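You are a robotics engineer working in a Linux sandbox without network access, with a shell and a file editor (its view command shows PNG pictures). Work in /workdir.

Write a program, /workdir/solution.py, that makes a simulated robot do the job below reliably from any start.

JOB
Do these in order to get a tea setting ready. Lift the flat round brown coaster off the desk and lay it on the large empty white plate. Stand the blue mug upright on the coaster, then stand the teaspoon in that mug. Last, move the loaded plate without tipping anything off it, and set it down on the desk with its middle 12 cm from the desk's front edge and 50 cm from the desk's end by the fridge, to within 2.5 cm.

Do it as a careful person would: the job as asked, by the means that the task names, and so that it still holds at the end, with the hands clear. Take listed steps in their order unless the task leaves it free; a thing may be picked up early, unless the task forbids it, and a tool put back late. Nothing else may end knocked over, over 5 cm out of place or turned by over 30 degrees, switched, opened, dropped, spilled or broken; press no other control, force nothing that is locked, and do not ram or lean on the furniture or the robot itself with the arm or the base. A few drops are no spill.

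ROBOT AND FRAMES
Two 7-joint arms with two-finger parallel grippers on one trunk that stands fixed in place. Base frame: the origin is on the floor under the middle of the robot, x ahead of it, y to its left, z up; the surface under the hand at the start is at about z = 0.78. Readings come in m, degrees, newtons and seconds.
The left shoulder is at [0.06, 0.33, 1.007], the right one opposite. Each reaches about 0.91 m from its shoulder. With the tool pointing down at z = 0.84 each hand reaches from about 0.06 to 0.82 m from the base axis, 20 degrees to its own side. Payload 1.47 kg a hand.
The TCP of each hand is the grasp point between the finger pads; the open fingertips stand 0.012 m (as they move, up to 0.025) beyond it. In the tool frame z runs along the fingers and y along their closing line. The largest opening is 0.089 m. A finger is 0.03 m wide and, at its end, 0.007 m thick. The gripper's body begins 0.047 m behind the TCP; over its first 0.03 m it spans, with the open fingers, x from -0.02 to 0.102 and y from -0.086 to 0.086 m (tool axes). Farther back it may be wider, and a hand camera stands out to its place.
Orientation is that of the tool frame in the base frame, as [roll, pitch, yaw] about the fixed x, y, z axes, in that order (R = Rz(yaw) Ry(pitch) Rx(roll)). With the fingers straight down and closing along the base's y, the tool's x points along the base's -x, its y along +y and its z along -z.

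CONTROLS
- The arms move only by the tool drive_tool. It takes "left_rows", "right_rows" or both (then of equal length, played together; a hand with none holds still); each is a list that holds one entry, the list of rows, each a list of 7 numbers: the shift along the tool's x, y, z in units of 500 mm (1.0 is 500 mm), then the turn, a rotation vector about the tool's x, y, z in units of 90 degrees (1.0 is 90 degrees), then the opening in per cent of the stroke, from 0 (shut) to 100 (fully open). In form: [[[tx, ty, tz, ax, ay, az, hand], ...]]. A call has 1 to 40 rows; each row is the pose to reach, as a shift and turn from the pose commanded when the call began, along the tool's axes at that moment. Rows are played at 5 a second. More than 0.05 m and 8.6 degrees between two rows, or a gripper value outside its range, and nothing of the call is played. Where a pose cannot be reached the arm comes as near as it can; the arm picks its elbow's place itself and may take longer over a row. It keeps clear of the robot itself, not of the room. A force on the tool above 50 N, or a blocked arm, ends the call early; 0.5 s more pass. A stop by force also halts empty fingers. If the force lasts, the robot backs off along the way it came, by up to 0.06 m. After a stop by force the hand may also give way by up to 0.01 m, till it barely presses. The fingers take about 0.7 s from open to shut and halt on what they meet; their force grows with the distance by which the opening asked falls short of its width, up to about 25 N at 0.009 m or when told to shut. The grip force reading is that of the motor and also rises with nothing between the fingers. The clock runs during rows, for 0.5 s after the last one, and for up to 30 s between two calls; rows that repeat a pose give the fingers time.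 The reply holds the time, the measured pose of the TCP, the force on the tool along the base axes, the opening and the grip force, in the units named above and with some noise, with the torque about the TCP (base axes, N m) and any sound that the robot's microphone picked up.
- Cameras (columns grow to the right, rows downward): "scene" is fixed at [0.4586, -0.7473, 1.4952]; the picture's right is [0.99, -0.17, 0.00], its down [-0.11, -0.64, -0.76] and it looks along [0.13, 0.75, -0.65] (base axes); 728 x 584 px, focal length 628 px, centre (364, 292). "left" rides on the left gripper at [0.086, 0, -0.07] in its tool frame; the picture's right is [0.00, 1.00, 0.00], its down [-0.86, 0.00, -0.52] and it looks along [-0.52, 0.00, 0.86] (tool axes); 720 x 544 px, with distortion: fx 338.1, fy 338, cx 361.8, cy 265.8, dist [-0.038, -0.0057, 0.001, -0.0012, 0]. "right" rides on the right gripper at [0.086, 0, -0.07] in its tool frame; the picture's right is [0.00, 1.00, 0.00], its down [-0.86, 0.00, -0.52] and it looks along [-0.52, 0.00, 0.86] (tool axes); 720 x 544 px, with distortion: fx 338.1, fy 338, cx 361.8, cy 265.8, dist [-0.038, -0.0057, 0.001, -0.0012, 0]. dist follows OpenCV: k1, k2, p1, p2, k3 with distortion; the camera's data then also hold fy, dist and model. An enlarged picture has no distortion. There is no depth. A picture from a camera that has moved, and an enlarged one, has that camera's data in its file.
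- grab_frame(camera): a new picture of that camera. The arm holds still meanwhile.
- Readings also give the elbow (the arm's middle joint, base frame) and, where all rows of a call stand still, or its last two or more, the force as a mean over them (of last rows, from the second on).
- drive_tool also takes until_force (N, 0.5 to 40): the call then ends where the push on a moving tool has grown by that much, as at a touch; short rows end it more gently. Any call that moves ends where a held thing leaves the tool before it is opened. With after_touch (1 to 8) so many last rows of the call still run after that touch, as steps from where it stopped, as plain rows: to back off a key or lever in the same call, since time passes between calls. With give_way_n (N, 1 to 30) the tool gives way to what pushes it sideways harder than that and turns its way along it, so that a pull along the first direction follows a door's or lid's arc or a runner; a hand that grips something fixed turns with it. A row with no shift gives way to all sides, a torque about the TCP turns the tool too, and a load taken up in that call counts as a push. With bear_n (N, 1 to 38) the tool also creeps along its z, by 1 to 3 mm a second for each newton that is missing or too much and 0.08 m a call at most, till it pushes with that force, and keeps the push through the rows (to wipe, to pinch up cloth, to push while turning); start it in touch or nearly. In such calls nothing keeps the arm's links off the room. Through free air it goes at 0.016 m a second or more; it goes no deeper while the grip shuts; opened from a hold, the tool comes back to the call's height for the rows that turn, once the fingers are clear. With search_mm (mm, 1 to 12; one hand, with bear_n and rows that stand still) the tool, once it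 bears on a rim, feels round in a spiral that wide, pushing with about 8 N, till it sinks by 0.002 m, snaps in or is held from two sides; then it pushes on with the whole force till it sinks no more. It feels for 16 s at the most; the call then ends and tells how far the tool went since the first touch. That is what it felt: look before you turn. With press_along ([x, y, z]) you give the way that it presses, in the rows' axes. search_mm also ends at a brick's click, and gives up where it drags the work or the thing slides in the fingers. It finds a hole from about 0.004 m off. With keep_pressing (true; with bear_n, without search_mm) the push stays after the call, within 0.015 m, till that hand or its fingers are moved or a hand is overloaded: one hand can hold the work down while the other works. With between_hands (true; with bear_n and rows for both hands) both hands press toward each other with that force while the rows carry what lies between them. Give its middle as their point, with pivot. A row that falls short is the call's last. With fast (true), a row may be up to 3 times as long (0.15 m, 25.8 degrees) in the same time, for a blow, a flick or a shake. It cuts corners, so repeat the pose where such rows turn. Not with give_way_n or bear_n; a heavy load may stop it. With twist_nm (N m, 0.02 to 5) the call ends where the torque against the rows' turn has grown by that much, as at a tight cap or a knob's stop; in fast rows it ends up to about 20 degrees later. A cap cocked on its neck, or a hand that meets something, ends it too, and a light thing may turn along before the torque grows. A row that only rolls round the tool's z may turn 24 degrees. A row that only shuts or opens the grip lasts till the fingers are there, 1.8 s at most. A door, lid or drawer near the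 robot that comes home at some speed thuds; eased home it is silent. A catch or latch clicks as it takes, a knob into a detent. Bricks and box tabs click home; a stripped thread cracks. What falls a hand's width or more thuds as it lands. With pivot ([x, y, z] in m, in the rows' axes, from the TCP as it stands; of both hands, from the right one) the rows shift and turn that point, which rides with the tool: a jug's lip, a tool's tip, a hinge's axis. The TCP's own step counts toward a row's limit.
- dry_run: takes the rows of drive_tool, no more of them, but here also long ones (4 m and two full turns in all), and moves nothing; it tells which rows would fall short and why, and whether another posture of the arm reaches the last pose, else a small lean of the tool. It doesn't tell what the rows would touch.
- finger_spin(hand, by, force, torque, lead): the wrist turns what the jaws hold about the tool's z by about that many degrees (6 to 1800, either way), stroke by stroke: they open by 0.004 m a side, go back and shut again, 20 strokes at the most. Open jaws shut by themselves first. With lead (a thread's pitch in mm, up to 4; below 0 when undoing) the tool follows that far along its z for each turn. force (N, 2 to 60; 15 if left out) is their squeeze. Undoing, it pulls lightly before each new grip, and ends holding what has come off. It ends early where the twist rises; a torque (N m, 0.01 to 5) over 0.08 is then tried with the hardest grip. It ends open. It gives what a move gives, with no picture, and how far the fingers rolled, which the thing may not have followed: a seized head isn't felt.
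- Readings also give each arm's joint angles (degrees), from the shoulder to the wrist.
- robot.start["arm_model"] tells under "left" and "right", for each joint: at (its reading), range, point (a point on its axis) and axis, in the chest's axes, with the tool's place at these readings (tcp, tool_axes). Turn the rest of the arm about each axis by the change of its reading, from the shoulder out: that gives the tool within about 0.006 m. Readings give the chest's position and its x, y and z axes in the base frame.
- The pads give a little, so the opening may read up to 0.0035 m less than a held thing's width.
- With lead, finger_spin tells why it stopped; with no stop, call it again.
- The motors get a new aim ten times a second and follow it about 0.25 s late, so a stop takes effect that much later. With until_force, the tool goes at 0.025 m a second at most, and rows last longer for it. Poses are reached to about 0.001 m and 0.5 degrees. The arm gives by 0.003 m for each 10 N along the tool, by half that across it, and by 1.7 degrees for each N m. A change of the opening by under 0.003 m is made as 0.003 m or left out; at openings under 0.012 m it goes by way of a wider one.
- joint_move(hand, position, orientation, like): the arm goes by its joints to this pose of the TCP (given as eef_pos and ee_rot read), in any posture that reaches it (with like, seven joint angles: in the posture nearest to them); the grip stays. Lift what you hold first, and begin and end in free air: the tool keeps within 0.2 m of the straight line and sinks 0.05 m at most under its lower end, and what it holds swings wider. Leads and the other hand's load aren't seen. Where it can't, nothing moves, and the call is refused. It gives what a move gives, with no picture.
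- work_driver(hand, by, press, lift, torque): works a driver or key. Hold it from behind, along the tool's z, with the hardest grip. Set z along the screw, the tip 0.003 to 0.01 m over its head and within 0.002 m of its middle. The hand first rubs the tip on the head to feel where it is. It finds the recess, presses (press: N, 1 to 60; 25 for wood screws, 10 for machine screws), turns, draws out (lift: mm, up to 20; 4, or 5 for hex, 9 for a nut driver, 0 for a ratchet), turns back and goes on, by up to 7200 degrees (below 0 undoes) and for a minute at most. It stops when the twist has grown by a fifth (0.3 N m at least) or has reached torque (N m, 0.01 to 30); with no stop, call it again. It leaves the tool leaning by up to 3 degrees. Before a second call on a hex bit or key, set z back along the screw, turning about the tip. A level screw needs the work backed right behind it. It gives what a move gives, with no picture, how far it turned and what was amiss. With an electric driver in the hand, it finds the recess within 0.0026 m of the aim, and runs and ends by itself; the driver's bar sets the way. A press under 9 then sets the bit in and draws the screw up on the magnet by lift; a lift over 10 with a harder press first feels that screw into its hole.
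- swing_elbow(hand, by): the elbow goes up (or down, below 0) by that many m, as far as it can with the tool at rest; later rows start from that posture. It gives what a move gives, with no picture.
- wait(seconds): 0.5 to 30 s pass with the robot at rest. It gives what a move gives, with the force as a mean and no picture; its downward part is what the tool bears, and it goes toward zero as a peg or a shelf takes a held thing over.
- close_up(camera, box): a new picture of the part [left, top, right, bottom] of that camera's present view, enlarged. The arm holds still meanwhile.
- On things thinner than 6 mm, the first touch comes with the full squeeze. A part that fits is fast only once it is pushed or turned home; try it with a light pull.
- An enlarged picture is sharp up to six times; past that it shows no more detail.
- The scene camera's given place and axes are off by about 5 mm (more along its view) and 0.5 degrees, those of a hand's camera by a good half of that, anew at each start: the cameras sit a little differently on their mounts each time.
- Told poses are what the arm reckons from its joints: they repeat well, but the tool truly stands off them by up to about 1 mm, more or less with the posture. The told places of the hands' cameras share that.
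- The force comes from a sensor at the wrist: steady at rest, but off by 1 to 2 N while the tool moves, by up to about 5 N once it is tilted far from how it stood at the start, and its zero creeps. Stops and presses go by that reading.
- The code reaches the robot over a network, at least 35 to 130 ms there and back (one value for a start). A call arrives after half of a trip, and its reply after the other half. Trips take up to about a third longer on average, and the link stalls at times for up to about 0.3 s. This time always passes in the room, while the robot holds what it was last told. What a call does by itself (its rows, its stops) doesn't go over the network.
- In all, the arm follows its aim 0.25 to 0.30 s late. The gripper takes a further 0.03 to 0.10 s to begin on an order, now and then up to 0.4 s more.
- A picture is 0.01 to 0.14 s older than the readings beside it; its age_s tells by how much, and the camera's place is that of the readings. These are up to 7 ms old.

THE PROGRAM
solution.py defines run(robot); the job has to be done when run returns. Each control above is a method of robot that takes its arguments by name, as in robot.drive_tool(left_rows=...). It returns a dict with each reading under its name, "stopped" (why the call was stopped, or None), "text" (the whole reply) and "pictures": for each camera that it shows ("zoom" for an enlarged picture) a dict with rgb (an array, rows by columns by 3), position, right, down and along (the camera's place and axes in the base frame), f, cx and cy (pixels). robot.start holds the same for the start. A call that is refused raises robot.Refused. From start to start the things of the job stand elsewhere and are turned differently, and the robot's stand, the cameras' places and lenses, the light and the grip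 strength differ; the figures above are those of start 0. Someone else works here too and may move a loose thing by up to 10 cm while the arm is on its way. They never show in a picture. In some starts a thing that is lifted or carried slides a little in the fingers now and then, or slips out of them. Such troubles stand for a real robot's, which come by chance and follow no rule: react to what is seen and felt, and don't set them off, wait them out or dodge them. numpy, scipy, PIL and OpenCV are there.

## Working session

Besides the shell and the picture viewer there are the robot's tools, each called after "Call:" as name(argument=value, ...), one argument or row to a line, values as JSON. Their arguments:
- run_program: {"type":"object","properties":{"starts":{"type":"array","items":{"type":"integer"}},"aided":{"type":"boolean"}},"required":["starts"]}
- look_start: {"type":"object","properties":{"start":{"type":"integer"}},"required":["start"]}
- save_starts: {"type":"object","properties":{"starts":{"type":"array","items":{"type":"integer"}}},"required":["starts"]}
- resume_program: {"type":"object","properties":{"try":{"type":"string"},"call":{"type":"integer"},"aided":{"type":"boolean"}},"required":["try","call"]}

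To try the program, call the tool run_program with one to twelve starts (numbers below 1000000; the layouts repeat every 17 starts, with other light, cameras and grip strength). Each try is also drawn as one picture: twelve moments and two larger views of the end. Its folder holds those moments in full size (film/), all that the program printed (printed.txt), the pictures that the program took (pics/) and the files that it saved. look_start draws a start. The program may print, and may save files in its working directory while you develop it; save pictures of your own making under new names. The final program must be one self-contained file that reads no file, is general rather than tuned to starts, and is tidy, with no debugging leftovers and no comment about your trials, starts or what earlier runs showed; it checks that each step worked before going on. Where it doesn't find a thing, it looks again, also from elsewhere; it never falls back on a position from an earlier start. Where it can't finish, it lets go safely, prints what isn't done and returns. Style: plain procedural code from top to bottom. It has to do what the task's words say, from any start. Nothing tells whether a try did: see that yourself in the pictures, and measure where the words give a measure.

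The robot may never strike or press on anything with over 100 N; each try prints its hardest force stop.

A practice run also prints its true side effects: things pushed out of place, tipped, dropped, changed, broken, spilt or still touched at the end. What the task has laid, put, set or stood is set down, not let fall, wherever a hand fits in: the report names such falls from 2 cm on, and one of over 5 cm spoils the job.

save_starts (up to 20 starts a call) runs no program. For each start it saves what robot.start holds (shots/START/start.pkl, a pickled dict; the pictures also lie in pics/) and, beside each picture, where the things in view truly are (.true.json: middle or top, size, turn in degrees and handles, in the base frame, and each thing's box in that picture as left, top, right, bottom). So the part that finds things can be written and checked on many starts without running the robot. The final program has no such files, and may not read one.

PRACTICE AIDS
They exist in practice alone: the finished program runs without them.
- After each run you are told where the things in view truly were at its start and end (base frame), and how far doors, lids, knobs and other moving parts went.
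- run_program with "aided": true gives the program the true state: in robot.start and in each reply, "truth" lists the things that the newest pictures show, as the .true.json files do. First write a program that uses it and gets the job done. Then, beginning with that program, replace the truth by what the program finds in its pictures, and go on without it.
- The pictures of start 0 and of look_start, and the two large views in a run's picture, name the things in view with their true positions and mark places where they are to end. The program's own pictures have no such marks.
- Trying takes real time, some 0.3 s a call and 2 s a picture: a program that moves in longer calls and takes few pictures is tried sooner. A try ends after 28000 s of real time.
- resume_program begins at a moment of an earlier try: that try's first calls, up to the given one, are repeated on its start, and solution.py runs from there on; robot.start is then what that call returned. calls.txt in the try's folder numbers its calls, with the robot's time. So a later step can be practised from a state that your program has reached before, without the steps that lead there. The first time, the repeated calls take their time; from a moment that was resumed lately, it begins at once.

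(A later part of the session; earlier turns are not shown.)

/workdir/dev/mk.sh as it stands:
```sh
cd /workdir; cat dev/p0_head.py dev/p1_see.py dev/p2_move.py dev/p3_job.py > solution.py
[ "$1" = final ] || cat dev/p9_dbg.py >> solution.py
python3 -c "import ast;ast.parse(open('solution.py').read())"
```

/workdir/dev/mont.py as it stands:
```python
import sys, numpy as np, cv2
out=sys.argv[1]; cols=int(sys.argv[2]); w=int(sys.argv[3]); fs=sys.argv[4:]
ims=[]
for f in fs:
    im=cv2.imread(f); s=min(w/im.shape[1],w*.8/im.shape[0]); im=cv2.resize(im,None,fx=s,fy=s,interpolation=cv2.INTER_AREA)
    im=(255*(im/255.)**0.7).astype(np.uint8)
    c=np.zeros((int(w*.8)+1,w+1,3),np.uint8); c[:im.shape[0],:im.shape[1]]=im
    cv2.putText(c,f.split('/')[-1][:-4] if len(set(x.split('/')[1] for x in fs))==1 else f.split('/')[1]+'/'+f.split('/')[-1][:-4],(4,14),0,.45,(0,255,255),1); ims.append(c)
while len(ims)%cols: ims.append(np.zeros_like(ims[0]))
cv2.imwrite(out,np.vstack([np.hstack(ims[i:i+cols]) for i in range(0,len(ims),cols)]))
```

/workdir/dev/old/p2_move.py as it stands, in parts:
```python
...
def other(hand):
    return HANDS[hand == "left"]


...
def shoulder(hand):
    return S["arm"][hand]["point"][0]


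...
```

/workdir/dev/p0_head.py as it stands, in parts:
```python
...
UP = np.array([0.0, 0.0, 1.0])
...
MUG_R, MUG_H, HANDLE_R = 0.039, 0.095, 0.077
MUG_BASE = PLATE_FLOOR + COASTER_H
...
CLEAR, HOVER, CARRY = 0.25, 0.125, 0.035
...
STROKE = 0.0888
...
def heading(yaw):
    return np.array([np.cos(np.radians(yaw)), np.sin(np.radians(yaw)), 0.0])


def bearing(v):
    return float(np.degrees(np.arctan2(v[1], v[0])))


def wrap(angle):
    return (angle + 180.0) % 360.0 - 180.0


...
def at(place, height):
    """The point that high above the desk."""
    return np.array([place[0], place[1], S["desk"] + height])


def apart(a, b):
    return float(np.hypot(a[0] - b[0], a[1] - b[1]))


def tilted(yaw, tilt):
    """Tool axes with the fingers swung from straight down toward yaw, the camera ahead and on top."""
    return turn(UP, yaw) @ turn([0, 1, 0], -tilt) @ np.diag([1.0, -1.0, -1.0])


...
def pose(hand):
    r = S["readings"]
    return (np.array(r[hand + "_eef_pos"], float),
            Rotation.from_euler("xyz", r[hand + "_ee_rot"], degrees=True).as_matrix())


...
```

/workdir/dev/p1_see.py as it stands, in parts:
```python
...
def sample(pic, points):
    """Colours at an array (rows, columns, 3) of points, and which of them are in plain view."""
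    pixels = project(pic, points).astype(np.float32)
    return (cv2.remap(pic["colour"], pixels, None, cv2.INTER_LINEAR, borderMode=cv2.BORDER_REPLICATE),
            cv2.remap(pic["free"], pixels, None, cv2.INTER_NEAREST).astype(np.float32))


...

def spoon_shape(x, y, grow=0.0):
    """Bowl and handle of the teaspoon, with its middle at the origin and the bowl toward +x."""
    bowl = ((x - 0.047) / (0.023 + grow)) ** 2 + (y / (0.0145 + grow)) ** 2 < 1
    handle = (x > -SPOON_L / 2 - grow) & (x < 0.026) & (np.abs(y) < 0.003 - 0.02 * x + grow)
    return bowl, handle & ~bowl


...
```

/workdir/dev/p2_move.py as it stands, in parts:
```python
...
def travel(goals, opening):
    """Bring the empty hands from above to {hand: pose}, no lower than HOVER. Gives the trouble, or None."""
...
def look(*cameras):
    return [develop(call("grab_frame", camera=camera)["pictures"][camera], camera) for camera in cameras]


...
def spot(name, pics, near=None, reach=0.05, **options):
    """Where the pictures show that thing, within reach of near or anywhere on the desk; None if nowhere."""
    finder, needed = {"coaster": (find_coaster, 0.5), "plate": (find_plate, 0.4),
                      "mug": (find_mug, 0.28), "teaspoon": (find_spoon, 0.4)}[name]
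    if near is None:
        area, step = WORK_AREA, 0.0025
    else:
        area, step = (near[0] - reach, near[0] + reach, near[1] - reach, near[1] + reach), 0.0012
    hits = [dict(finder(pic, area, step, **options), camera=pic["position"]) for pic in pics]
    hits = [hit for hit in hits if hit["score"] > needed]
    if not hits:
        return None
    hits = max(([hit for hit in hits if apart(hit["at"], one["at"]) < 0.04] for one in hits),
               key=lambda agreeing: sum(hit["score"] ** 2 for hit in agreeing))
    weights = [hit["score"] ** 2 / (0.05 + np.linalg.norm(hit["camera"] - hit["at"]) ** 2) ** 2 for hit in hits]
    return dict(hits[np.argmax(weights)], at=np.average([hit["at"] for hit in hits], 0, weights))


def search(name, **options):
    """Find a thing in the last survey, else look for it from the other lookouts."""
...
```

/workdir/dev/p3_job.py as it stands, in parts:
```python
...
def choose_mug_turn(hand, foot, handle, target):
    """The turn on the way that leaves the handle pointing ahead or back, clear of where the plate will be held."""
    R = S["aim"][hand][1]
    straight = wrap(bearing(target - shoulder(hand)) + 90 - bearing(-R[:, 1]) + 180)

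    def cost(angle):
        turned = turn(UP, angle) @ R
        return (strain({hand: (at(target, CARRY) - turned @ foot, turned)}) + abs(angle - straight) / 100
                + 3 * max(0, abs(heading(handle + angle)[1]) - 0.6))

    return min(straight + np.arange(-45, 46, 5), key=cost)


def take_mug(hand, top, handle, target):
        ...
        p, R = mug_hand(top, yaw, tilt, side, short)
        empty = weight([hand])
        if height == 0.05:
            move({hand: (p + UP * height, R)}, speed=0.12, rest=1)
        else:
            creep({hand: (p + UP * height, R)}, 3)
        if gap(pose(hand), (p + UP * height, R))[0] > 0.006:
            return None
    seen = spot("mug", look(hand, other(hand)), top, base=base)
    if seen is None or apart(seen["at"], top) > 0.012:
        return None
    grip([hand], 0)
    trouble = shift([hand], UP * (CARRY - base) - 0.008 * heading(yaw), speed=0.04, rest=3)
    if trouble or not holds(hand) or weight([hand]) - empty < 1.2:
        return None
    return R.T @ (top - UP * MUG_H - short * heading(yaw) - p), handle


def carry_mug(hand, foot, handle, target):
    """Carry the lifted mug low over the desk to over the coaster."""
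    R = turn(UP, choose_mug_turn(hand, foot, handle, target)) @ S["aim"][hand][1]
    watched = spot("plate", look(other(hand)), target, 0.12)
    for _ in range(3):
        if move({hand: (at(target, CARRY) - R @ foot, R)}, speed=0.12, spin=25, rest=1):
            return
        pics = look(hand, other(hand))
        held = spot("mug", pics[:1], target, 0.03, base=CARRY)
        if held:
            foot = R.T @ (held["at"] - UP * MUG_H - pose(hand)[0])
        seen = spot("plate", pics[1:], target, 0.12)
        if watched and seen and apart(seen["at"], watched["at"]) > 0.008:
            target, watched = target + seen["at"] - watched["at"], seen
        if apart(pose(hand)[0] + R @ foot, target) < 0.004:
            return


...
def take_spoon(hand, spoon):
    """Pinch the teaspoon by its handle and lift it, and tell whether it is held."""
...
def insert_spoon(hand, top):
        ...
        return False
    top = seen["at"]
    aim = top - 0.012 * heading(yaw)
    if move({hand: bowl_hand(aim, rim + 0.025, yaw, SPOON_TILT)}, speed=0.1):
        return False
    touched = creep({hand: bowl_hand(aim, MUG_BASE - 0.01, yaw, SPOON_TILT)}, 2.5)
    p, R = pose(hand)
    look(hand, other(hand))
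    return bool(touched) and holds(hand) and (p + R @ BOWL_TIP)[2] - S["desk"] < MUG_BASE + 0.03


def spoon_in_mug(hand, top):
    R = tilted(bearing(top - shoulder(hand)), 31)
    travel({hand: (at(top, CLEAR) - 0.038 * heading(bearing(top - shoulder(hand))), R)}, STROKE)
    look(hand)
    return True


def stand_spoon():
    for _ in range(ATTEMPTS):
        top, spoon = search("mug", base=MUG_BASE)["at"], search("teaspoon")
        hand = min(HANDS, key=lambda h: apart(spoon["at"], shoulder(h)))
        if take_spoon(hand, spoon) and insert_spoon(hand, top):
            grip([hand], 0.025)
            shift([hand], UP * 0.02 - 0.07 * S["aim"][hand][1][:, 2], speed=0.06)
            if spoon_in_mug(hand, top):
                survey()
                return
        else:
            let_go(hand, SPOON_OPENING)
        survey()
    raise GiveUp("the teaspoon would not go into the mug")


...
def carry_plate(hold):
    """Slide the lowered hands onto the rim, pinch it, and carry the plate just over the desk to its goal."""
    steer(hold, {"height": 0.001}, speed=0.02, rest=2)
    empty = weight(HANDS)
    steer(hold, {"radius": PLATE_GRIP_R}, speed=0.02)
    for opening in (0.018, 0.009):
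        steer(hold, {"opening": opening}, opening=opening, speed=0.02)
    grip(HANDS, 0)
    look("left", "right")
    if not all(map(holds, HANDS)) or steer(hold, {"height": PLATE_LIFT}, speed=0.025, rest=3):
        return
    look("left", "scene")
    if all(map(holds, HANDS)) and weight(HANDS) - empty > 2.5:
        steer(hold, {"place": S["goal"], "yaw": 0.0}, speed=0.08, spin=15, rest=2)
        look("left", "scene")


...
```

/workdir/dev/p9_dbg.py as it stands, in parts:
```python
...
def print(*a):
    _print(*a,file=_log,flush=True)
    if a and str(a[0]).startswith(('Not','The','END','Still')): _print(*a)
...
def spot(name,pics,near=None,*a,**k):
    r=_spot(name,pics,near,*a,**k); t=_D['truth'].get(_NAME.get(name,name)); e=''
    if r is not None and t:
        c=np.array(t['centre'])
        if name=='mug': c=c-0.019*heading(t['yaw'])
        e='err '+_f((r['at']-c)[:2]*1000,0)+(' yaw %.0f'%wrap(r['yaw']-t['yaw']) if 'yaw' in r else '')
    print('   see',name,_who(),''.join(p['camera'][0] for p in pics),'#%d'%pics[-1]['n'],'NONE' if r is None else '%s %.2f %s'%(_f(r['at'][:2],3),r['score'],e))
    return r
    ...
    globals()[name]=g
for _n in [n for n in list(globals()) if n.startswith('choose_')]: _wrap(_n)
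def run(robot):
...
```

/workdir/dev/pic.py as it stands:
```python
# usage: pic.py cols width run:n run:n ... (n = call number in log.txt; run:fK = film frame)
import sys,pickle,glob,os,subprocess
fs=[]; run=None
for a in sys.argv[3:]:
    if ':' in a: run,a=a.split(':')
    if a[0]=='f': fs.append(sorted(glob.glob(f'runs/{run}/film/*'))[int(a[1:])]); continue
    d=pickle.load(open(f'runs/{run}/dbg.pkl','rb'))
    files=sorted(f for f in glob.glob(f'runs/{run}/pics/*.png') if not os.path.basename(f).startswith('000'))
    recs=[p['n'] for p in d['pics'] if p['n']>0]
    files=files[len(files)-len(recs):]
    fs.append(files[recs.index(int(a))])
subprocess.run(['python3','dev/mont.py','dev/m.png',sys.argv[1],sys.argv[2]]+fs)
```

View /workdir/dev/m.png

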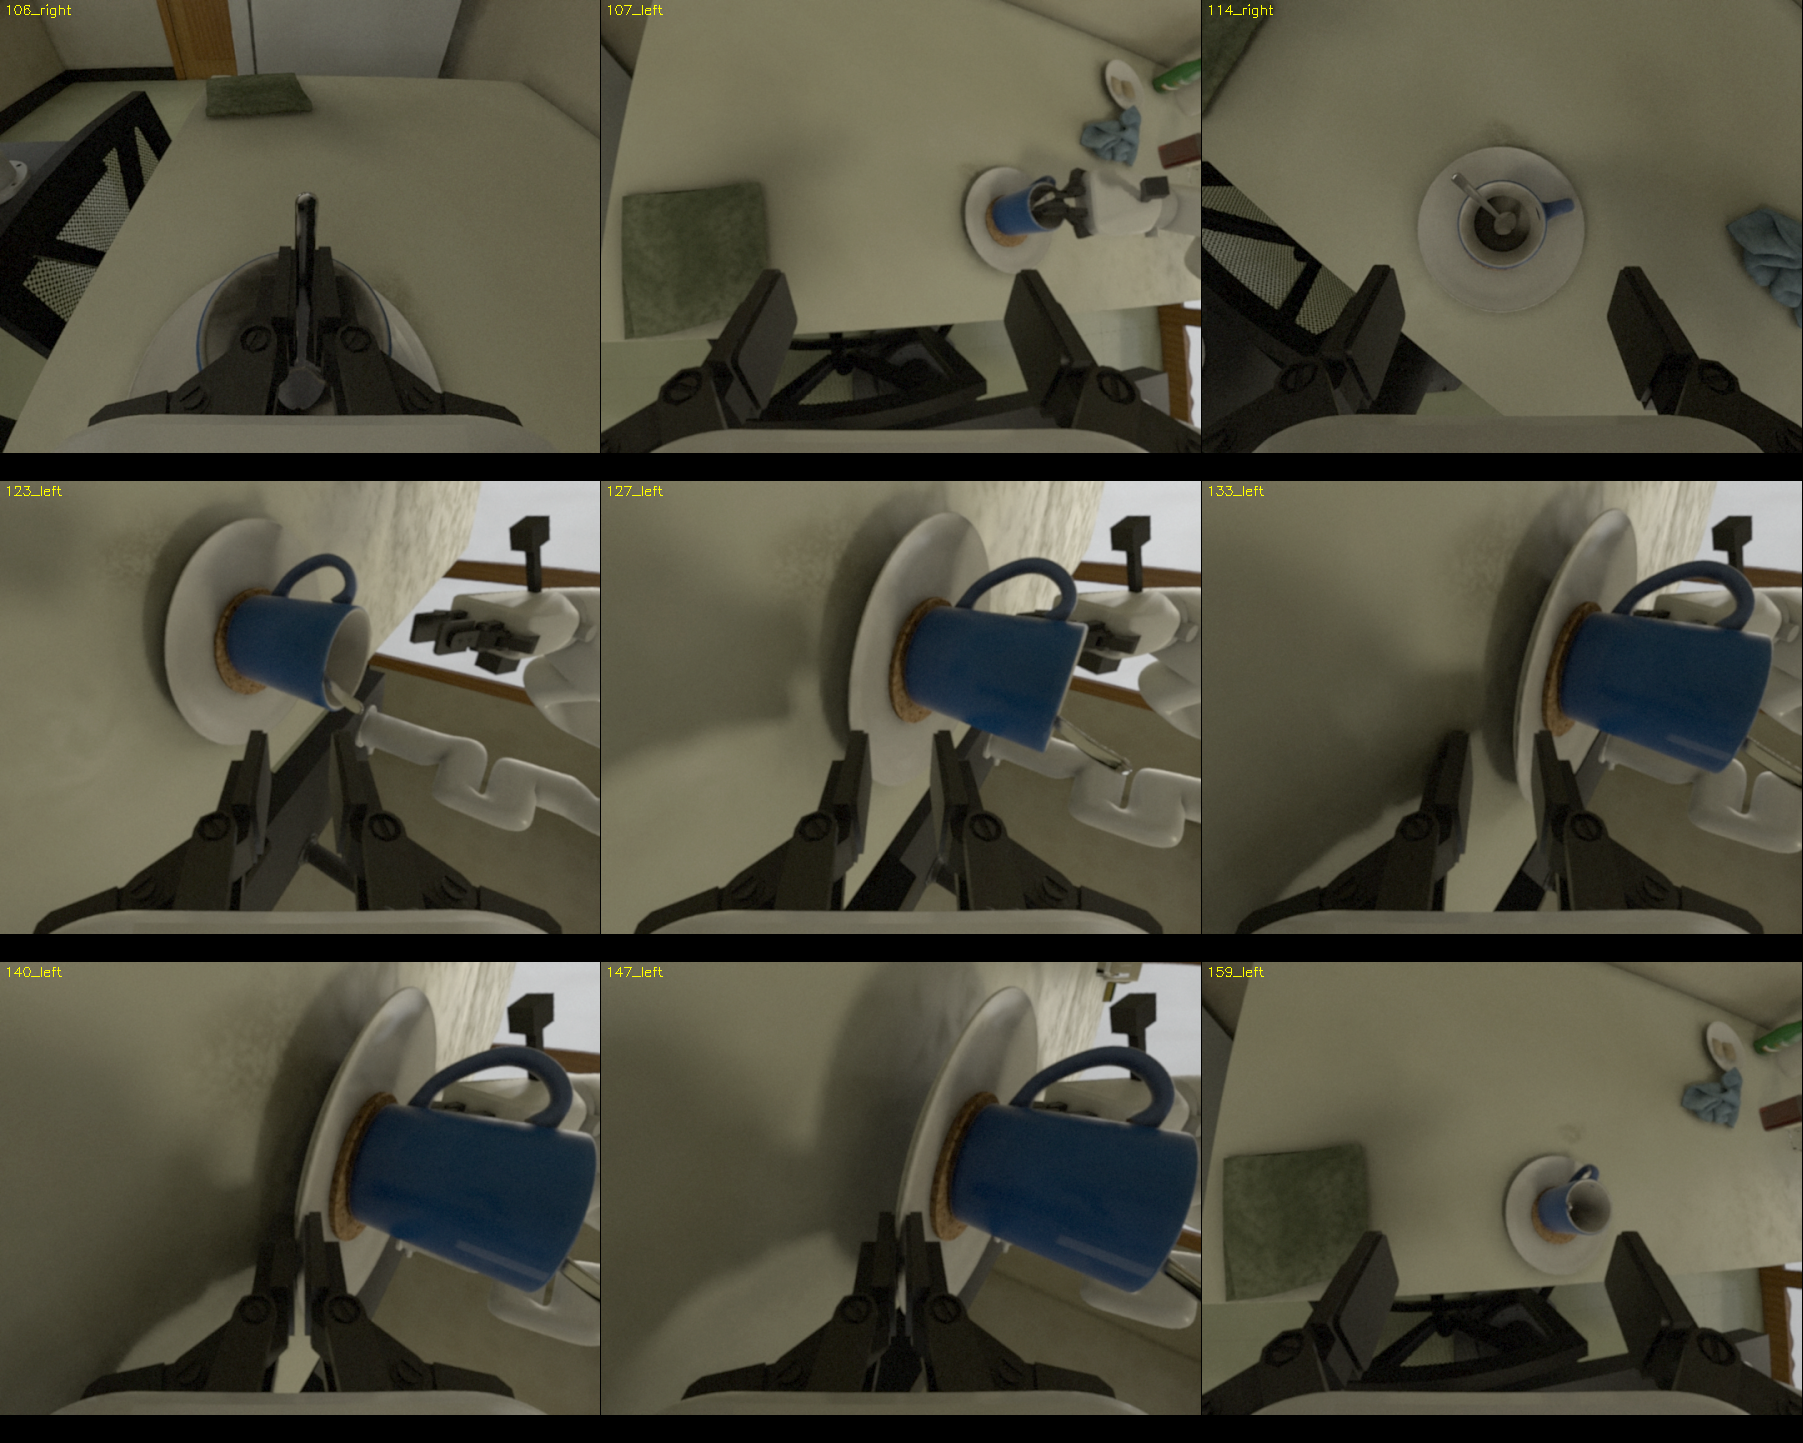

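```bash
cd /workdir; python3 - <<'E'
s=open('dev/p3_job.py').read()
s=s.replace("straight = wrap(bearing(target - shoulder(hand)) + 90 - bearing(-R[:, 1]) + 180)","straight = wrap(bearing(target - shoulder(hand)) - bearing(R[:, 1]) - 90)")
s=s.replace("""        if held:
            foot =""","""        if held and apart(held["at"], pose(hand)[0] + R @ foot) > 0.008:
            foot =""")
s=s.replace("""    look(hand, other(hand))
    return bool(touched)""","""    return bool(touched)""")
s=s.replace("""    look("left", "right")
    if not all""","""    if not all""").replace("""    look("left", "scene")
    if all""","""    if all""").replace("""        look("left", "scene")
""","")
a=s.index("def spoon_in_mug"); b=s.index("def stand_spoon")
s=s[:a]+'''def spoon_in_mug(hand, top):
    """Look straight down into the mug for the teaspoon."""
    yaw = bearing(top - shoulder(hand))
    travel({hand: (at(top, CLEAR) - 0.038 * heading(yaw), tilted(yaw, 31))}, STROKE)
    pics = look(hand)
    mouth = spot("mug", pics, top, base=MUG_BASE)
    return bool(mouth) and streak_in_mug(pics[0], mouth["at"]) > 0.0


'''+s[b:]
s=s.replace("""        if take_spoon(hand, spoon) and""","""        if _ == 0: spoon_in_mug(hand, top)
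        if take_spoon(hand, spoon) and""")
open('dev/p3_job.py','w').write(s)
s=open('dev/p1_see.py').read()
s=s.replace('''def spoon_shape(''','''def streak_in_mug(pic, top):
    """How strongly a narrow streak crosses the mug's inner wall, which is evenly shaded when it is empty."""
    wall = [[top + (MUG_R - 0.008) * heading(a) - UP * down for a in range(-45, 405, 3)]
            for down in np.linspace(0.004, 0.07, 12)]
    light = np.clip(sample(pic, np.array(wall))[0][..., 0] * 60 + 160, 0, 255)
    even = np.median([np.roll(light, step, 1) for step in range(-15, 16)], 0)
    return float(np.abs(light - even)[:, 15:-15].mean(0).max() / 60)


def spoon_shape(''')
open('dev/p1_see.py','w').write(s)
s=open('dev/p2_move.py').read()
s=s.replace('''near[1] + reach), 0.0012
''','''near[1] + reach), 0.0012
        needed *= 0.8
''')
open('dev/p2_move.py','w').write(s)
s=open('dev/p9_dbg.py').read()
s=s.replace("if n.startswith('choose_')]","if n.startswith(('choose_','streak_'))]")
open('dev/p9_dbg.py','w').write(s)
E
cat > dev/lg.sh <<'E'
# compact log: lg.sh run [from-call] [to-call]
awk -v a=${2:-0} -v b=${3:-99999} '/^#/{n=substr($1,2)+0} n>=a&&n<=b' /workdir/runs/$1/log.txt | grep -v "search:\|handle_bearing\|park:\|swing:" | sed 's/<[a-z_]*:[0-9]*//; s/ q\[[^]]*\]//g; s/stopped in row/row/; s/the force on the tool changed by as much.*/touch/' | cut -c1-${W:-190}
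E
cat > dev/sum.py <<'E'
# summary of runs: sum.py 016 017
import sys,glob,re,numpy as np
for pre in sys.argv[1:]:
  for d in sorted(glob.glob(f'/workdir/runs/{pre}_*'),key=lambda d:int(d.split('start')[-1])):
    L=open(d+'/log.txt').read().split('\n')
    n=lambda p:sum(bool(re.search(p,l)) for l in L)
    ev=[]
    for l in L:
        if 'STOP' in l and 'as much as was asked' not in l: ev.append(l.split()[0]+' '+l.split()[2].split(':')[0]+' '+l.split('STOP')[1][11:70])
        if 'REFUSED' in l or 'LOW ELBOW' in l or ' TXT ' in l: ev.append(l.strip()[:110])
        if l.endswith('NONE') and 'stand_mug:' not in l.split('<')[0]: ev.append(' '.join(l.split()[1:]))
        m=re.search(r'err \[(-?\d+) (-?\d+)\]',l)
        if m and np.hypot(*map(float,m.groups()))>8 and 'handle_b' not in l: ev.append(' '.join(l.split()[1:]))
    print(d.split('/')[-1],'tries c%d m%d s%d p%d'%(n(r'^#.*travel.*settle_pair')-n('choose_plate_hold'),n(r'^#.*travel.*take_mug'),n(r'^#.*travel.*take_spoon'),n('choose_plate_hold')),'streak',[round(float(l.split()[-1]),2) for l in L if 'streak_in' in l],[l for l in L if l.startswith(('Not','The','END','Still'))])
    for e in ev[:14]: print('     ',e)
E
sh dev/mk.sh
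```

```text
(no output)
```

Call:
run_program(
  starts=[0,2,3,7,12,13],
  aided=true,
)

```text
start 0: the program ran to its end; ended at 281 s after 162 calls; force stops 0; side effects: none; picture: runs/016_start0/film.png
truly, at the start (base frame, m): coaster middle [0.482, 0.204, 0.783], turned -38.0 degrees; side plate middle [0.594, -0.025, 0.79], turned 81.0 degrees; mug middle [0.917, 0.137, 0.827], turned -160.0 degrees; teaspoon middle [0.523, -0.289, 0.787], turned -159.0 degrees; desk top fridge end top [0.69, 0.21, 0.78], turned -90.0 degrees
truly, at the end (base frame, m): coaster middle [0.591, -0.029, 0.789], turned -36.0 degrees; side plate middle [0.594, -0.025, 0.79], turned 81.0 degrees; mug middle [0.572, -0.029, 0.84], turned 162.0 degrees; teaspoon middle [0.591, -0.011, 0.863], turned -103.0 degrees; desk top fridge end top [0.69, 0.21, 0.78], turned -90.0 degrees; green rag middle [0.453, 0.509, 0.787], its own corners [[0.347, 0.581, 0.783], [0.349, 0.566, 0.79], [0.526, 0.6, 0.79], [0.525, 0.603, 0.783]], 53% lying open; lid middle [0.73, -0.55, 0.978], turned -82.0 degrees; plum drink bottle middle [0.73, -0.55, 0.881], turned -82.0 degrees
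truly, parts that move: chair seat turns from 0 (shut) to 360 (open) degrees: 0 at the start, 0 to 0 on the way, 0 at the end; top desk drawer slides from 0 (shut) to 340 (open) mm: 0 at the start, 0 to 0 on the way, 0 at the end
Not done: the teaspoon would not go into the mug
END calls 162 t 280.7

start 2: the program ran to its end; ended at 322 s after 183 calls; force stops 0; side effects: none; picture: runs/016_start2/film.png
truly, at the start (base frame, m): coaster middle [0.464, 0.274, 0.783], turned 6.0 degrees; side plate middle [0.486, 0.008, 0.79], turned 82.0 degrees; mug middle [0.913, 0.317, 0.827], turned 19.0 degrees; teaspoon middle [0.547, -0.304, 0.787], turned 79.0 degrees; desk top fridge end top [0.69, 0.26, 0.78], turned -90.0 degrees; green rag middle [0.453, 0.559, 0.787], its own corners [[0.347, 0.631, 0.783], [0.349, 0.616, 0.79], [0.526, 0.65, 0.79], [0.525, 0.653, 0.783]], 53% lying open
truly, at the end (base frame, m): coaster middle [0.489, 0.006, 0.789], turned 7.0 degrees; side plate middle [0.486, 0.008, 0.79], turned 82.0 degrees; mug middle [0.51, 0.0, 0.84], turned -19.0 degrees; teaspoon middle [0.496, 0.03, 0.864], turned -94.0 degrees; desk top fridge end top [0.69, 0.26, 0.78], turned -90.0 degrees; lid middle [0.73, -0.5, 0.978], turned -82.0 degrees; green rag middle [0.453, 0.559, 0.787], its own corners [[0.347, 0.631, 0.783], [0.349, 0.616, 0.79], [0.526, 0.65, 0.79], [0.525, 0.653, 0.783]], 53% lying open; plum drink bottle middle [0.73, -0.5, 0.881], turned -82.0 degrees
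truly, parts that move: chair seat turns from 0 (shut) to 360 (open) degrees: 0 at the start, 0 to 0 on the way, 0 at the end; top desk drawer slides from 0 (shut) to 340 (open) mm: 0 at the start, 0 to 0 on the way, 0 at the end
Not done: the teaspoon would not go into the mug
END calls 183 t 321.3

start 3: the program ran to its end; ended at 310 s after 176 calls; force stops 0; side effects: none; picture: runs/016_start3/film.png
truly, at the start (base frame, m): coaster middle [0.495, 0.188, 0.783], turned -59.0 degrees; side plate middle [0.585, -0.082, 0.79], turned -171.0 degrees; mug middle [0.824, 0.156, 0.827], turned -13.0 degrees; teaspoon middle [0.65, -0.508, 0.787], turned -8.0 degrees; desk top fridge end top [0.69, 0.16, 0.78], turned -90.0 degrees; green rag middle [0.453, 0.459, 0.787], its own corners [[0.347, 0.531, 0.783], [0.349, 0.516, 0.79], [0.526, 0.55, 0.79], [0.525, 0.553, 0.783]], 53% lying open
truly, at the end (base frame, m): coaster middle [0.584, -0.08, 0.789], turned -60.0 degrees; side plate middle [0.585, -0.082, 0.79], turned -171.0 degrees; mug middle [0.601, -0.087, 0.84], turned -27.0 degrees; teaspoon middle [0.594, -0.063, 0.861], turned -107.0 degrees; desk top fridge end top [0.69, 0.16, 0.78], turned -90.0 degrees; green rag middle [0.453, 0.459, 0.787], its own corners [[0.347, 0.531, 0.783], [0.349, 0.516, 0.79], [0.526, 0.55, 0.79], [0.525, 0.553, 0.783]], 53% lying open; lid middle [0.73, -0.6, 0.978], turned -82.0 degrees
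truly, parts that move: chair seat turns from 0 (shut) to 360 (open) degrees: 0 at the start, 0 to 0 on the way, 0 at the end; surface cleaner bottle trigger turns from 0 (shut) to 20 (open) degrees: -0 at the start, -0 to -0 on the way, -0 at the end
Not done: the teaspoon would not go into the mug
END calls 176 t 310.0

start 7: the program ran to its end; ended at 308 s after 160 calls; force stops 0; side effects: none; picture: runs/016_start7/film.png
truly, at the start (base frame, m): coaster middle [0.673, 0.167, 0.783], turned 167.0 degrees; side plate middle [0.795, -0.017, 0.79], turned -179.0 degrees; mug middle [0.934, 0.175, 0.827], turned 90.0 degrees; teaspoon middle [0.492, -0.273, 0.787], turned 41.0 degrees; desk top fridge end top [0.74, 0.26, 0.78], turned -90.0 degrees
truly, at the end (base frame, m): coaster middle [0.796, -0.014, 0.789], turned 172.0 degrees; side plate middle [0.795, -0.017, 0.79], turned -179.0 degrees; mug middle [0.81, -0.002, 0.84], turned 41.0 degrees; teaspoon middle [0.805, 0.007, 0.863], turned -110.0 degrees; desk top fridge end top [0.74, 0.26, 0.78], turned -90.0 degrees; green rag middle [0.503, 0.559, 0.787], its own corners [[0.396, 0.631, 0.783], [0.399, 0.616, 0.79], [0.576, 0.65, 0.79], [0.575, 0.653, 0.783]], 53% lying open; lid middle [0.78, -0.5, 0.978], turned -82.0 degrees
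truly, parts that move: wide desk drawer slides from 0 (shut) to 340 (open) mm: 0 at the start, 0 to 0 on the way, 0 at the end; chair seat turns from 0 (shut) to 360 (open) degrees: 0 at the start, 0 to 0 on the way, 0 at the end; top desk drawer slides from 0 (shut) to 340 (open) mm: 0 at the start, 0 to 0 on the way, 0 at the end; middle desk drawer slides from 0 (shut) to 340 (open) mm: 0 at the start, 0 to 0 on the way, 0 at the end; surface cleaner bottle trigger turns from 0 (shut) to 20 (open) degrees: -0 at the start, -0 to -0 on the way, -0 at the end
Not done: the teaspoon would not go into the mug
END calls 160 t 308.0

start 12: the program ran to its end; ended at 298 s after 159 calls; force stops 0; side effects: none; picture: runs/016_start12/film.png
truly, at the start (base frame, m): coaster middle [0.431, 0.072, 0.783], turned -150.0 degrees; side plate middle [0.736, -0.041, 0.79], turned 82.0 degrees; mug middle [0.665, 0.273, 0.827], turned -1.0 degrees; teaspoon middle [0.414, -0.153, 0.787], turned -134.0 degrees; desk top fridge end top [0.69, 0.26, 0.78], turned -90.0 degrees
truly, at the end (base frame, m): coaster middle [0.736, -0.043, 0.789], turned -151.0 degrees; side plate middle [0.736, -0.041, 0.79], turned 82.0 degrees; mug middle [0.752, -0.046, 0.84], turned -27.0 degrees; teaspoon middle [0.739, -0.022, 0.86], turned -112.0 degrees; desk top fridge end top [0.69, 0.26, 0.78], turned -90.0 degrees; lid middle [0.73, -0.5, 0.978], turned -82.0 degrees; green rag middle [0.453, 0.559, 0.787], its own corners [[0.347, 0.631, 0.783], [0.349, 0.616, 0.79], [0.526, 0.65, 0.79], [0.525, 0.653, 0.783]], 53% lying open; plum drink bottle middle [0.73, -0.5, 0.881], turned -82.0 degrees
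truly, parts that move: chair seat turns from 0 (shut) to 360 (open) degrees: 0 at the start, 0 to 0 on the way, 0 at the end; surface cleaner bottle trigger turns from 0 (shut) to 20 (open) degrees: -0 at the start, -0 to -0 on the way, -0 at the end
Not done: the teaspoon would not go into the mug
END calls 159 t 297.9

start 13: the program ran to its end; ended at 536 s after 294 calls; force stops 0; side effects: rag was pushed out of place; picture: runs/016_start13/film.png
truly, at the start (base frame, m): coaster middle [0.423, 0.014, 0.783], turned -85.0 degrees; side plate middle [0.706, -0.049, 0.79], turned 10.0 degrees; mug middle [0.594, 0.198, 0.827], turned 5.0 degrees; teaspoon middle [0.487, -0.458, 0.787], turned 78.0 degrees; desk top fridge end top [0.69, 0.21, 0.78], turned -90.0 degrees
truly, at the end (base frame, m): coaster middle [0.705, -0.046, 0.789], turned -83.0 degrees; side plate middle [0.706, -0.049, 0.79], turned 10.0 degrees; mug middle [0.726, -0.049, 0.84], turned -15.0 degrees; teaspoon middle [0.724, -0.035, 0.861], turned -153.0 degrees; desk top fridge end top [0.69, 0.21, 0.78], turned -90.0 degrees; lid middle [0.73, -0.55, 0.978], turned -82.0 degrees; plum drink bottle middle [0.73, -0.55, 0.881], turned -82.0 degrees
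truly, parts that move: chair seat turns from 0 (shut) to 360 (open) degrees: 0 at the start, 0 to 0 on the way, 0 at the end
Not done: the plate would not go to its place
END calls 294 t 535.6
```

```bash
cd /workdir; python3 dev/sum.py 016 | cut -c1-170
```

```text
016_start0 tries c1 m1 s8 p0 streak [] ['Not done: the teaspoon would not go into the mug', 'END calls 162 t 280.7']
      mug search:613<lay_coaster:799 lrs #9 [0.927 0.139] 0.63 err [-8 -5]
      mug search:611<find_standing_mug:911 lrs #36 [0.932 0.134] 0.59 err [-3 -9]
      mug carry_mug:893<stand_mug:929 l #51 NONE
      mug spoon_in_mug:1026<stand_spoon:1034 r #63 NONE
      mug spoon_in_mug:1026<stand_spoon:1038 r #87 NONE
      teaspoon search:611<stand_spoon:1032 lrs #92 [0.530 -0.097] 0.59 err [-61 -86] yaw 61
      teaspoon search:613<stand_spoon:1032 lrs #92 [0.534 -0.100] 0.54 err [-57 -89] yaw 61
      teaspoon take_spoon:958<stand_spoon:1035 r #95 NONE
      teaspoon search:611<stand_spoon:1032 lrs #102 [0.530 -0.097] 0.59 err [-61 -86] yaw 61
      teaspoon search:613<stand_spoon:1032 lrs #102 [0.535 -0.100] 0.54 err [-56 -89] yaw 61
      teaspoon take_spoon:958<stand_spoon:1035 r #105 NONE
      teaspoon search:611<stand_spoon:1032 lrs #112 [0.526 -0.093] 0.58 err [-65 -82] yaw 55
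      teaspoon search:613<stand_spoon:1032 lrs #112 [0.547 -0.109] 0.55 err [-44 -98] yaw 73
      teaspoon take_spoon:958<stand_spoon:1035 r #115 NONE
016_start2 tries c2 m1 s8 p0 streak [] ['Not done: the teaspoon would not go into the mug', 'END calls 183 t 321.3']
      mug handle_bearing:669<mug_posts:675 l #7 NONE
      mug handle_bearing:669<mug_posts:675 l #27 NONE
      mug handle_bearing:669<stand_mug:925 l #55 NONE
      mug handle_bearing:669<take_mug:865 l #55 NONE
      mug spoon_in_mug:1026<stand_spoon:1034 r #84 NONE
      mug spoon_in_mug:1026<stand_spoon:1038 r #108 NONE
      teaspoon search:611<stand_spoon:1032 lrs #113 [0.573 0.037] 0.64 err [77 7] yaw -152
      teaspoon search:613<stand_spoon:1032 lrs #113 [0.577 0.033] 0.61 err [81 3] yaw -152
      teaspoon take_spoon:958<stand_spoon:1035 l #116 [0.574 0.036] 0.56 err [78 6] yaw 22
      teaspoon search:611<stand_spoon:1032 lrs #123 [0.573 0.037] 0.66 err [77 7] yaw -152
      teaspoon search:613<stand_spoon:1032 lrs #123 [0.577 0.033] 0.63 err [81 3] yaw -152
      teaspoon take_spoon:958<stand_spoon:1035 l #126 [0.575 0.035] 0.56 err [79 5] yaw 22
      teaspoon search:611<stand_spoon:1032 lrs #133 [0.573 0.037] 0.65 err [77 7] yaw -152
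      teaspoon search:613<stand_spoon:1032 lrs #133 [0.577 0.033] 0.62 err [81 3] yaw -152
016_start3 tries c1 m2 s8 p0 streak [] ['Not done: the teaspoon would not go into the mug', 'END calls 176 t 310.0']
      mug search:611<lay_coaster:799 lrs #9 [0.815 0.160] 0.65 err [10 -0]
      mug search:613<lay_coaster:799 lrs #9 [0.815 0.161] 0.66 err [9 0]
      mug search:611<find_standing_mug:911 lrs #37 [0.815 0.160] 0.66 err [10 -0]
      mug search:613<find_standing_mug:911 lrs #37 [0.815 0.161] 0.66 err [9 0]
      mug take_mug:860<stand_mug:927 l #42 [0.764 0.210] 0.50 err [8 -3]
      mug search:613<find_standing_mug:911 lrs #49 [0.765 0.214] 0.64 err [8 1]
      mug search:611<find_standing_mug:911 lrs #73 [0.592 -0.076] 0.68 err [9 2]
      mug search:613<find_standing_mug:911 lrs #73 [0.592 -0.077] 0.68 err [8 2]
      mug spoon_in_mug:1026<stand_spoon:1034 r #76 NONE
      mug spoon_in_mug:1026<stand_spoon:1038 r #101 NONE
      teaspoon search:611<stand_spoon:1032 lrs #106 [0.533 -0.155] 0.62 err [-61 -92] yaw 77
      teaspoon search:613<stand_spoon:1032 lrs #106 [0.572 -0.170] 0.54 err [-22 -107] yaw 101
      teaspoon take_spoon:958<stand_spoon:1035 r #109 NONE
      teaspoon search:611<stand_spoon:1032 lrs #116 [0.533 -0.155] 0.62 err [-61 -92] yaw 77
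016_start7 tries c1 m1 s8 p0 streak [] ['Not done: the teaspoon would not go into the mug', 'END calls 160 t 308.0']
      [0.5170 0.1770] yaw -0.0 err [7 7]
      mug handle_bearing:669<mug_posts:675 l #7 NONE
      mug handle_bearing:669<stand_mug:925 l #35 NONE
      mug handle_bearing:669<take_mug:865 l #35 NONE
      LOW ELBOW left [0.346, 0.2561, 1.046]
      LOW ELBOW left [0.3451, 0.2551, 1.046]
      mug search:611<find_standing_mug:911 lrs #61 [0.808 -0.010] 0.67 err [12 4]
      mug search:613<find_standing_mug:911 lrs #61 [0.806 -0.012] 0.67 err [10 2]
      mug spoon_in_mug:1026<stand_spoon:1034 r #64 NONE
      LOW ELBOW right [0.168, -0.6051, 1.0399]
      mug insert_spoon:1009<stand_spoon:1035 rl #80 [0.800 -0.006] 0.61 err [5 9]
      LOW ELBOW right [0.351, -0.395, 1.006]
      LOW ELBOW right [0.3512, -0.3941, 1.0062]
      LOW ELBOW right [0.326, -0.4608, 1.035]
016_start12 tries c1 m1 s8 p0 streak [] ['Not done: the teaspoon would not go into the mug', 'END calls 159 t 297.9']
      plate carry_mug:888<stand_mug:929 r #52 [0.738 -0.033] 0.76 err [2 8]
      plate carry_mug:896<stand_mug:929 r #55 [0.738 -0.033] 0.52 err [2 8]
      mug search:611<find_standing_mug:911 lrs #63 [0.745 -0.036] 0.62 err [11 2]
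      mug search:613<find_standing_mug:911 lrs #63 [0.743 -0.038] 0.65 err [9 -1]
      mug spoon_in_mug:1026<stand_spoon:1034 r #66 NONE
      mug spoon_in_mug:1026<stand_spoon:1038 r #90 NONE
      teaspoon search:611<stand_spoon:1032 lrs #95 [0.920 -0.353] 0.62 err [181 -331] yaw -152
      teaspoon search:613<stand_spoon:1032 lrs #95 [0.920 -0.331] 0.36 err [181 -309] yaw -158
      #96 joint_move swing:542<travel:558 REFUSED it found no way there; nothing moved
      TXT right hand out of reach, approached as far as the arm can: row 13 (row 13: the arm is stretched; short by 
      TXT right hand out of reach, approached as far as the arm can: row 1 (row 1: the arm is stretched; short by 0.
      teaspoon search:611<stand_spoon:1032 lrs #104 [0.650 -0.060] 0.62 err [-89 -38] yaw 40
      teaspoon search:613<stand_spoon:1032 lrs #104 [0.642 -0.021] 0.54 err [-97 1] yaw 178
      teaspoon take_spoon:958<stand_spoon:1035 r #107 NONE
016_start13 tries c1 m1 s6 p8 streak [0.15] ['Not done: the plate would not go to its place', 'END calls 294 t 535.6']
      mug search:611<find_standing_mug:911 lrs #60 [0.718 -0.037] 0.68 err [10 6]
      mug search:613<find_standing_mug:911 lrs #60 [0.716 -0.040] 0.71 err [8 3]
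      mug spoon_in_mug:1026<stand_spoon:1034 r #63 NONE
      #74 insert_spoon  row 9 (right hand): the held thing left the tool; the comm
      teaspoon take_spoon:958<stand_spoon:1035 r #86 NONE
      mug spoon_in_mug:1026<stand_spoon:1038 r #117 NONE
      teaspoon search:611<stand_spoon:1032 lrs #122 [0.430 0.572] 0.69 err [-283 598] yaw 95
      teaspoon search:613<stand_spoon:1032 lrs #122 [0.470 0.606] 0.47 err [-243 632] yaw 71
      LOW ELBOW left [0.139, 0.6169, 1.015]
      LOW ELBOW left [0.079, 0.626, 0.984]
      teaspoon take_spoon:958<stand_spoon:1035 l #125 [0.465 0.606] 0.46 err [-248 632] yaw 71
      LOW ELBOW left [0.036, 0.6259, 0.984]
      teaspoon take_spoon:958<stand_spoon:1035 l #127 [0.469 0.605] 0.50 err [-244 631] yaw 71
      LOW ELBOW left [0.0281, 0.6248, 0.9841]
```

```bash
cd /workdir; W=170 sh dev/lg.sh 016_start13 70 112 | cut -c1-170; echo ...; grep -n "choose_plate" runs/016_start13/log.txt | head -2 | cut -c1-250; grep "settle_pair" runs/016_start13/log.txt | sed -n 11,24p | sed 's/ q\[[^]]*\]//g' | cut -c1-220
```

```text
#70 t114 grip:506 r p[0.4849 -0.4795 0.8168] F[0.4 0.3 0.6] o0.0197 
#71 t116 feel_down:516 r p[0.4852 -0.4796 0.8051] F[0.0 0.3 0.6] o0.0197 STOP row 7 (right hand): touch
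      T teaspoon [0.489, -0.458, 0.787] 79.0 tilt 3 [0.779, 0.795]
#72 t117 grip:506 r p[0.4852 -0.4796 0.8050] F[0.3 0.2 0.2] o0.0079 
      T teaspoon [0.489, -0.459, 0.817] 79.0 tilt 3 [0.809, 0.824]
#73 t119 take_spoon:968 r p[0.4851 -0.4797 0.8346] F[0.3 0.3 -0.3] o0.0079 
   choose choose_spoon_way (np.float64(74.0933363686234), array([ 0.57, -0.23,  0.78]))
      T teaspoon [0.525, -0.355, 0.787] 78.0 tilt 13 [0.777, 0.798]
#74 t122 insert_spoon:1003 r p[0.5392 -0.3297 0.8321] F[0.5 0.4 0.2] o0.0000 STOP row 9 (right hand): the held thing left the tool; the commanded pose is now the measured
#75 t123 grip:506 r p[0.5391 -0.3296 0.8321] F[0.5 0.5 0.2] o0.0300 
#76 t126 rise:535 r p[0.5390 -0.3297 1.0300] F[0.0 0.3 0.0] o0.0300 
#83 t143 travel:559 r p[0.5211 -0.3754 0.9299] F[0.3 0.4 0.1] o0.0605 
   see teaspoon take_spoon:958 r #84 [0.529 -0.353] 0.95 err [4 2] yaw 0
      T teaspoon [0.449, -0.362, 0.787] 81.0 tilt 12 [0.777, 0.797]
#85 t148 take_spoon:962 r p[0.5236 -0.3769 0.8549] F[0.2 0.6 0.4] o0.0605 
      T teaspoon [0.45, -0.362, 0.787] 81.0 tilt 18 [0.776, 0.799]
   see teaspoon take_spoon:958 r #86 NONE
#87 t150 grip:506 r p[0.5237 -0.3769 0.8551] F[0.2 0.4 0.4] o0.0295 
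#88 t152 rise:535 r p[0.5236 -0.3771 1.0305] F[0.4 0.5 0.0] o0.0295 
#95 t169 travel:559 r p[0.4460 -0.3819 0.9290] F[0.2 0.3 0.1] o0.0600 
   see teaspoon take_spoon:958 r #96 [0.452 -0.360] 0.96 err [2 2] yaw -1
#97 t174 take_spoon:962 r p[0.4476 -0.3845 0.8543] F[0.0 0.4 0.6] o0.0600 
   see teaspoon take_spoon:958 r #98 [0.452 -0.360] 0.92 err [2 2] yaw -1
#99 t177 take_spoon:962 r p[0.4483 -0.3846 0.8163] F[0.0 0.4 0.4] o0.0449 
#100 t178 grip:506 r p[0.4483 -0.3846 0.8162] F[0.1 0.4 0.4] o0.0199 
#101 t180 feel_down:516 r p[0.4488 -0.3847 0.8051] F[0.0 0.2 0.2] o0.0199 STOP row 7 (right hand): touch
      T teaspoon [0.452, -0.363, 0.787] 82.0 tilt 18 [0.776, 0.799]
#102 t182 grip:506 r p[0.4484 -0.3846 0.8050] F[0.2 0.3 0.5] o0.0079 
      T teaspoon [0.452, -0.362, 0.817] 82.0 tilt 18 [0.806, 0.829]
#103 t183 take_spoon:968 r p[0.4484 -0.3839 0.8355] F[-0.1 0.2 0.2] o0.0079 
   choose choose_spoon_way (np.float64(74.14494472788991), array([ 0.57, -0.23,  0.78]))
      T teaspoon [0.567, -0.242, 0.813] 82.0 tilt 18 [0.801, 0.824]
#104 t186 insert_spoon:1003 r p[0.5640 -0.2644 0.8307] F[0.3 0.2 0.0] o0.0079 
      T teaspoon [0.574, -0.217, 0.813] -103.0 tilt 20 [0.8, 0.825]
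#105 t194 insert_spoon:1003 r p[0.5797 -0.1961 0.8303] F[-0.1 0.3 0.0] o0.0079 
      T teaspoon [0.56, -0.268, 0.885] -96.0 tilt 77 [0.814, 0.956]
#106 t198 insert_spoon:1004 r p[0.5560 -0.2787 0.9109] F[2.4 -3.3 2.1] o0.0079 
      T teaspoon [0.637, -0.144, 0.982] -96.0 tilt 77 [0.912, 1.053]
#107 t201 insert_spoon:1007 r p[0.6338 -0.1555 1.0082] F[2.5 -3.2 1.9] o0.0079 
   see mug insert_spoon:1009 rl #109 [0.709 -0.042] 0.73 err [0 2]
      T teaspoon [0.714, -0.036, 0.983] -78.0 tilt 100 [0.912, 1.054]
#110 t204 insert_spoon:1014 r p[0.7087 -0.0442 1.0076] F[2.6 -3.1 2.0] o0.0029 
      T teaspoon [0.714, -0.036, 0.868] -78.0 tilt 100 [0.797, 0.939]
#111 t210 insert_spoon:1016 r p[0.7084 -0.0440 0.8927] F[2.6 -2.9 2.8] o0.0029 STOP row 30 (right hand): touch
      T teaspoon [0.715, -0.026, 0.861] -78.0 tilt 66 [0.793, 0.929]
#112 t212 grip:506 r p[0.7094 -0.0443 0.8951] F[3.5 -3.0 5.9] o0.0245 
      T teaspoon [0.713, -0.026, 0.861] -77.0 tilt 65 [0.793, 0.928]
...
271:   choose choose_plate_hold {'place': [0.707, -0.041, 0.78], 'height': 0.006, 'radius': 0.115, 'lean': 55.0, 'opening': 0.027, 'yaw': -10, 'splay': 0, 'pitch': 0.0, 'left': 0.0, 'right': 0.0}
289:   choose choose_plate_hold {'place': [0.929, -0.394, 0.78], 'height': 0.006, 'radius': 0.115, 'lean': 55.0, 'opening': 0.027, 'yaw': -10, 'splay': 30, 'pitch': 0.0, 'left': 0.0, 'right': 0.0}
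#191 t376 settle_pair:722<move_plate:1090 l p[0.7275 0.0761 0.8501] F[0.5 0.4 0.2] o0.0269 r p[0.6839 -0.1757 0.8505] F[2.6 -1.8 1.8] o0.0269 
   see plate settle_pair:719<move_plate:1090 lr #193 NONE
#205 t397 travel:559<settle_pair:715 l p[0.7745 -0.1193 1.0495] F[0.9 0.5 0.1] o0.0271 r p[0.8238 -0.4853 1.0309] F[1.4 -2.4 2.6] o0.0271 
#214 t414 travel:559<settle_pair:715 l p[0.7272 0.0842 0.9297] F[0.2 0.2 0.2] o0.0269 r p[0.6843 -0.1670 0.9303] F[2.4 -1.7 2.0] o0.0269 
   see plate settle_pair:719<move_plate:1090 lr #216 [0.706 -0.050] 0.39 err [-0 -1]
#217 t419 settle_pair:722<move_plate:1090 l p[0.7268 0.0757 0.8492] F[0.4 0.6 0.6] o0.0269 r p[0.6840 -0.1758 0.8499] F[1.9 -1.5 1.8] o0.0269 
   see plate settle_pair:719<move_plate:1090 lr #219 [0.705 -0.049] 0.33 err [-1 -0]
#220 t421 settle_pair:722<move_plate:1090 l p[0.7253 0.0769 0.8211] F[0.2 0.4 0.5] o0.0269 r p[0.6823 -0.1744 0.8217] F[2.4 -1.8 1.5] o0.0269 
#221 t422 feel_down:516<settle_pair:725 l p[0.7261 0.0768 0.8169] F[1.0 0.5 2.4] o0.0269 STOP stopped in row 4 (left hand): the force on the tool changed by as much as was asked; the commanded pose now li
#222 t424 feel_down:516<settle_pair:725 r p[0.6820 -0.1748 0.8121] F[2.6 -2.2 2.2] o0.0269 STOP stopped in row 6 (right hand): the force on the tool changed by as much as was asked; the commanded pose now l
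   see plate settle_pair:729<move_plate:1090 lr #224 NONE
#236 t445 travel:559<settle_pair:715 l p[0.7740 -0.1210 1.0504] F[0.6 0.2 0.0] o0.0264 r p[0.8226 -0.4887 1.0310] F[0.9 -2.2 2.8] o0.0276 
#247 t465 travel:559<settle_pair:715 l p[0.7750 -0.1193 1.0494] F[0.6 0.6 0.2] o0.0271 r p[0.8237 -0.4864 1.0309] F[0.9 -2.2 2.8] o0.0269 
#256 t480 travel:559<settle_pair:715 l p[0.6830 0.0781 0.9303] F[0.4 0.5 0.7] o0.0269 r p[0.6832 -0.1732 0.9300] F[2.2 -1.7 1.9] o0.0271 
```

```bash
cd /workdir; W=200 sh dev/lg.sh 016_start13 213 228 | cut -c1-200;  grep "  T " runs/016_start13/log.txt | tail -8; python3 dev/pic.py 3 600 016_start13:192 193 223 224 225 117
```

```text
#214 t414 travel:559 l p[0.7272 0.0842 0.9297] F[0.2 0.2 0.2] o0.0269 r p[0.6843 -0.1670 0.9303] F[2.4 -1.7 2.0] o0.0269 
   see plate settle_pair:719 lr #216 [0.706 -0.050] 0.39 err [-0 -1]
#217 t419 settle_pair:722 l p[0.7268 0.0757 0.8492] F[0.4 0.6 0.6] o0.0269 r p[0.6840 -0.1758 0.8499] F[1.9 -1.5 1.8] o0.0269 
   see plate settle_pair:719 lr #219 [0.705 -0.049] 0.33 err [-1 -0]
#220 t421 settle_pair:722 l p[0.7253 0.0769 0.8211] F[0.2 0.4 0.5] o0.0269 r p[0.6823 -0.1744 0.8217] F[2.4 -1.8 1.5] o0.0269 
      LOW ELBOW left [0.353, 0.368, 1.0441]
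#221 t422 feel_down:516 l p[0.7261 0.0768 0.8169] F[1.0 0.5 2.4] o0.0269 STOP row 4 (left hand): touch
      LOW ELBOW left [0.353, 0.3669, 1.042]
#222 t424 feel_down:516 r p[0.6820 -0.1748 0.8121] F[2.6 -2.2 2.2] o0.0269 STOP row 6 (right hand): touch
   see plate settle_pair:729 lr #224 NONE
#225 t427 rise:535 l p[0.7070 0.0843 1.0304] F[0.2 0.4 0.1] o0.0269 r p[0.6819 -0.1754 1.0303] F[2.4 -1.7 1.8] o0.0269 
   choose choose_plate_hold {'place': [0.929, -0.398, 0.78], 'height': 0.006, 'radius': 0.115, 'lean': 55.0, 'opening': 0.027, 'yaw': -10, 'splay': 30, 'pitch': 0.0, 'left': 0.0, 'right': 0.0}
      T teaspoon [0.714, -0.036, 0.983] -78.0 tilt 100 [0.912, 1.054]
      T teaspoon [0.714, -0.036, 0.868] -78.0 tilt 100 [0.797, 0.939]
      T teaspoon [0.715, -0.026, 0.861] -78.0 tilt 66 [0.793, 0.929]
      T teaspoon [0.713, -0.026, 0.861] -77.0 tilt 65 [0.793, 0.928]
      T teaspoon [0.72, -0.036, 0.866] -90.0 tilt 73 [0.796, 0.935]
      T teaspoon [0.73, -0.036, 0.862] -115.0 tilt 67 [0.794, 0.93]
      T teaspoon [0.726, -0.034, 0.862] -139.0 tilt 67 [0.794, 0.93]
      T teaspoon [0.724, -0.035, 0.861] -153.0 tilt 64 [0.794, 0.928]Traceback (most recent call last):
  File "/workdir/dev/pic.py", line 11, in <module>
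    fs.append(files[recs.index(int(a))])
                    ~~~~~~~~~~^^^^^^^^
ValueError: 225 is not in list
```

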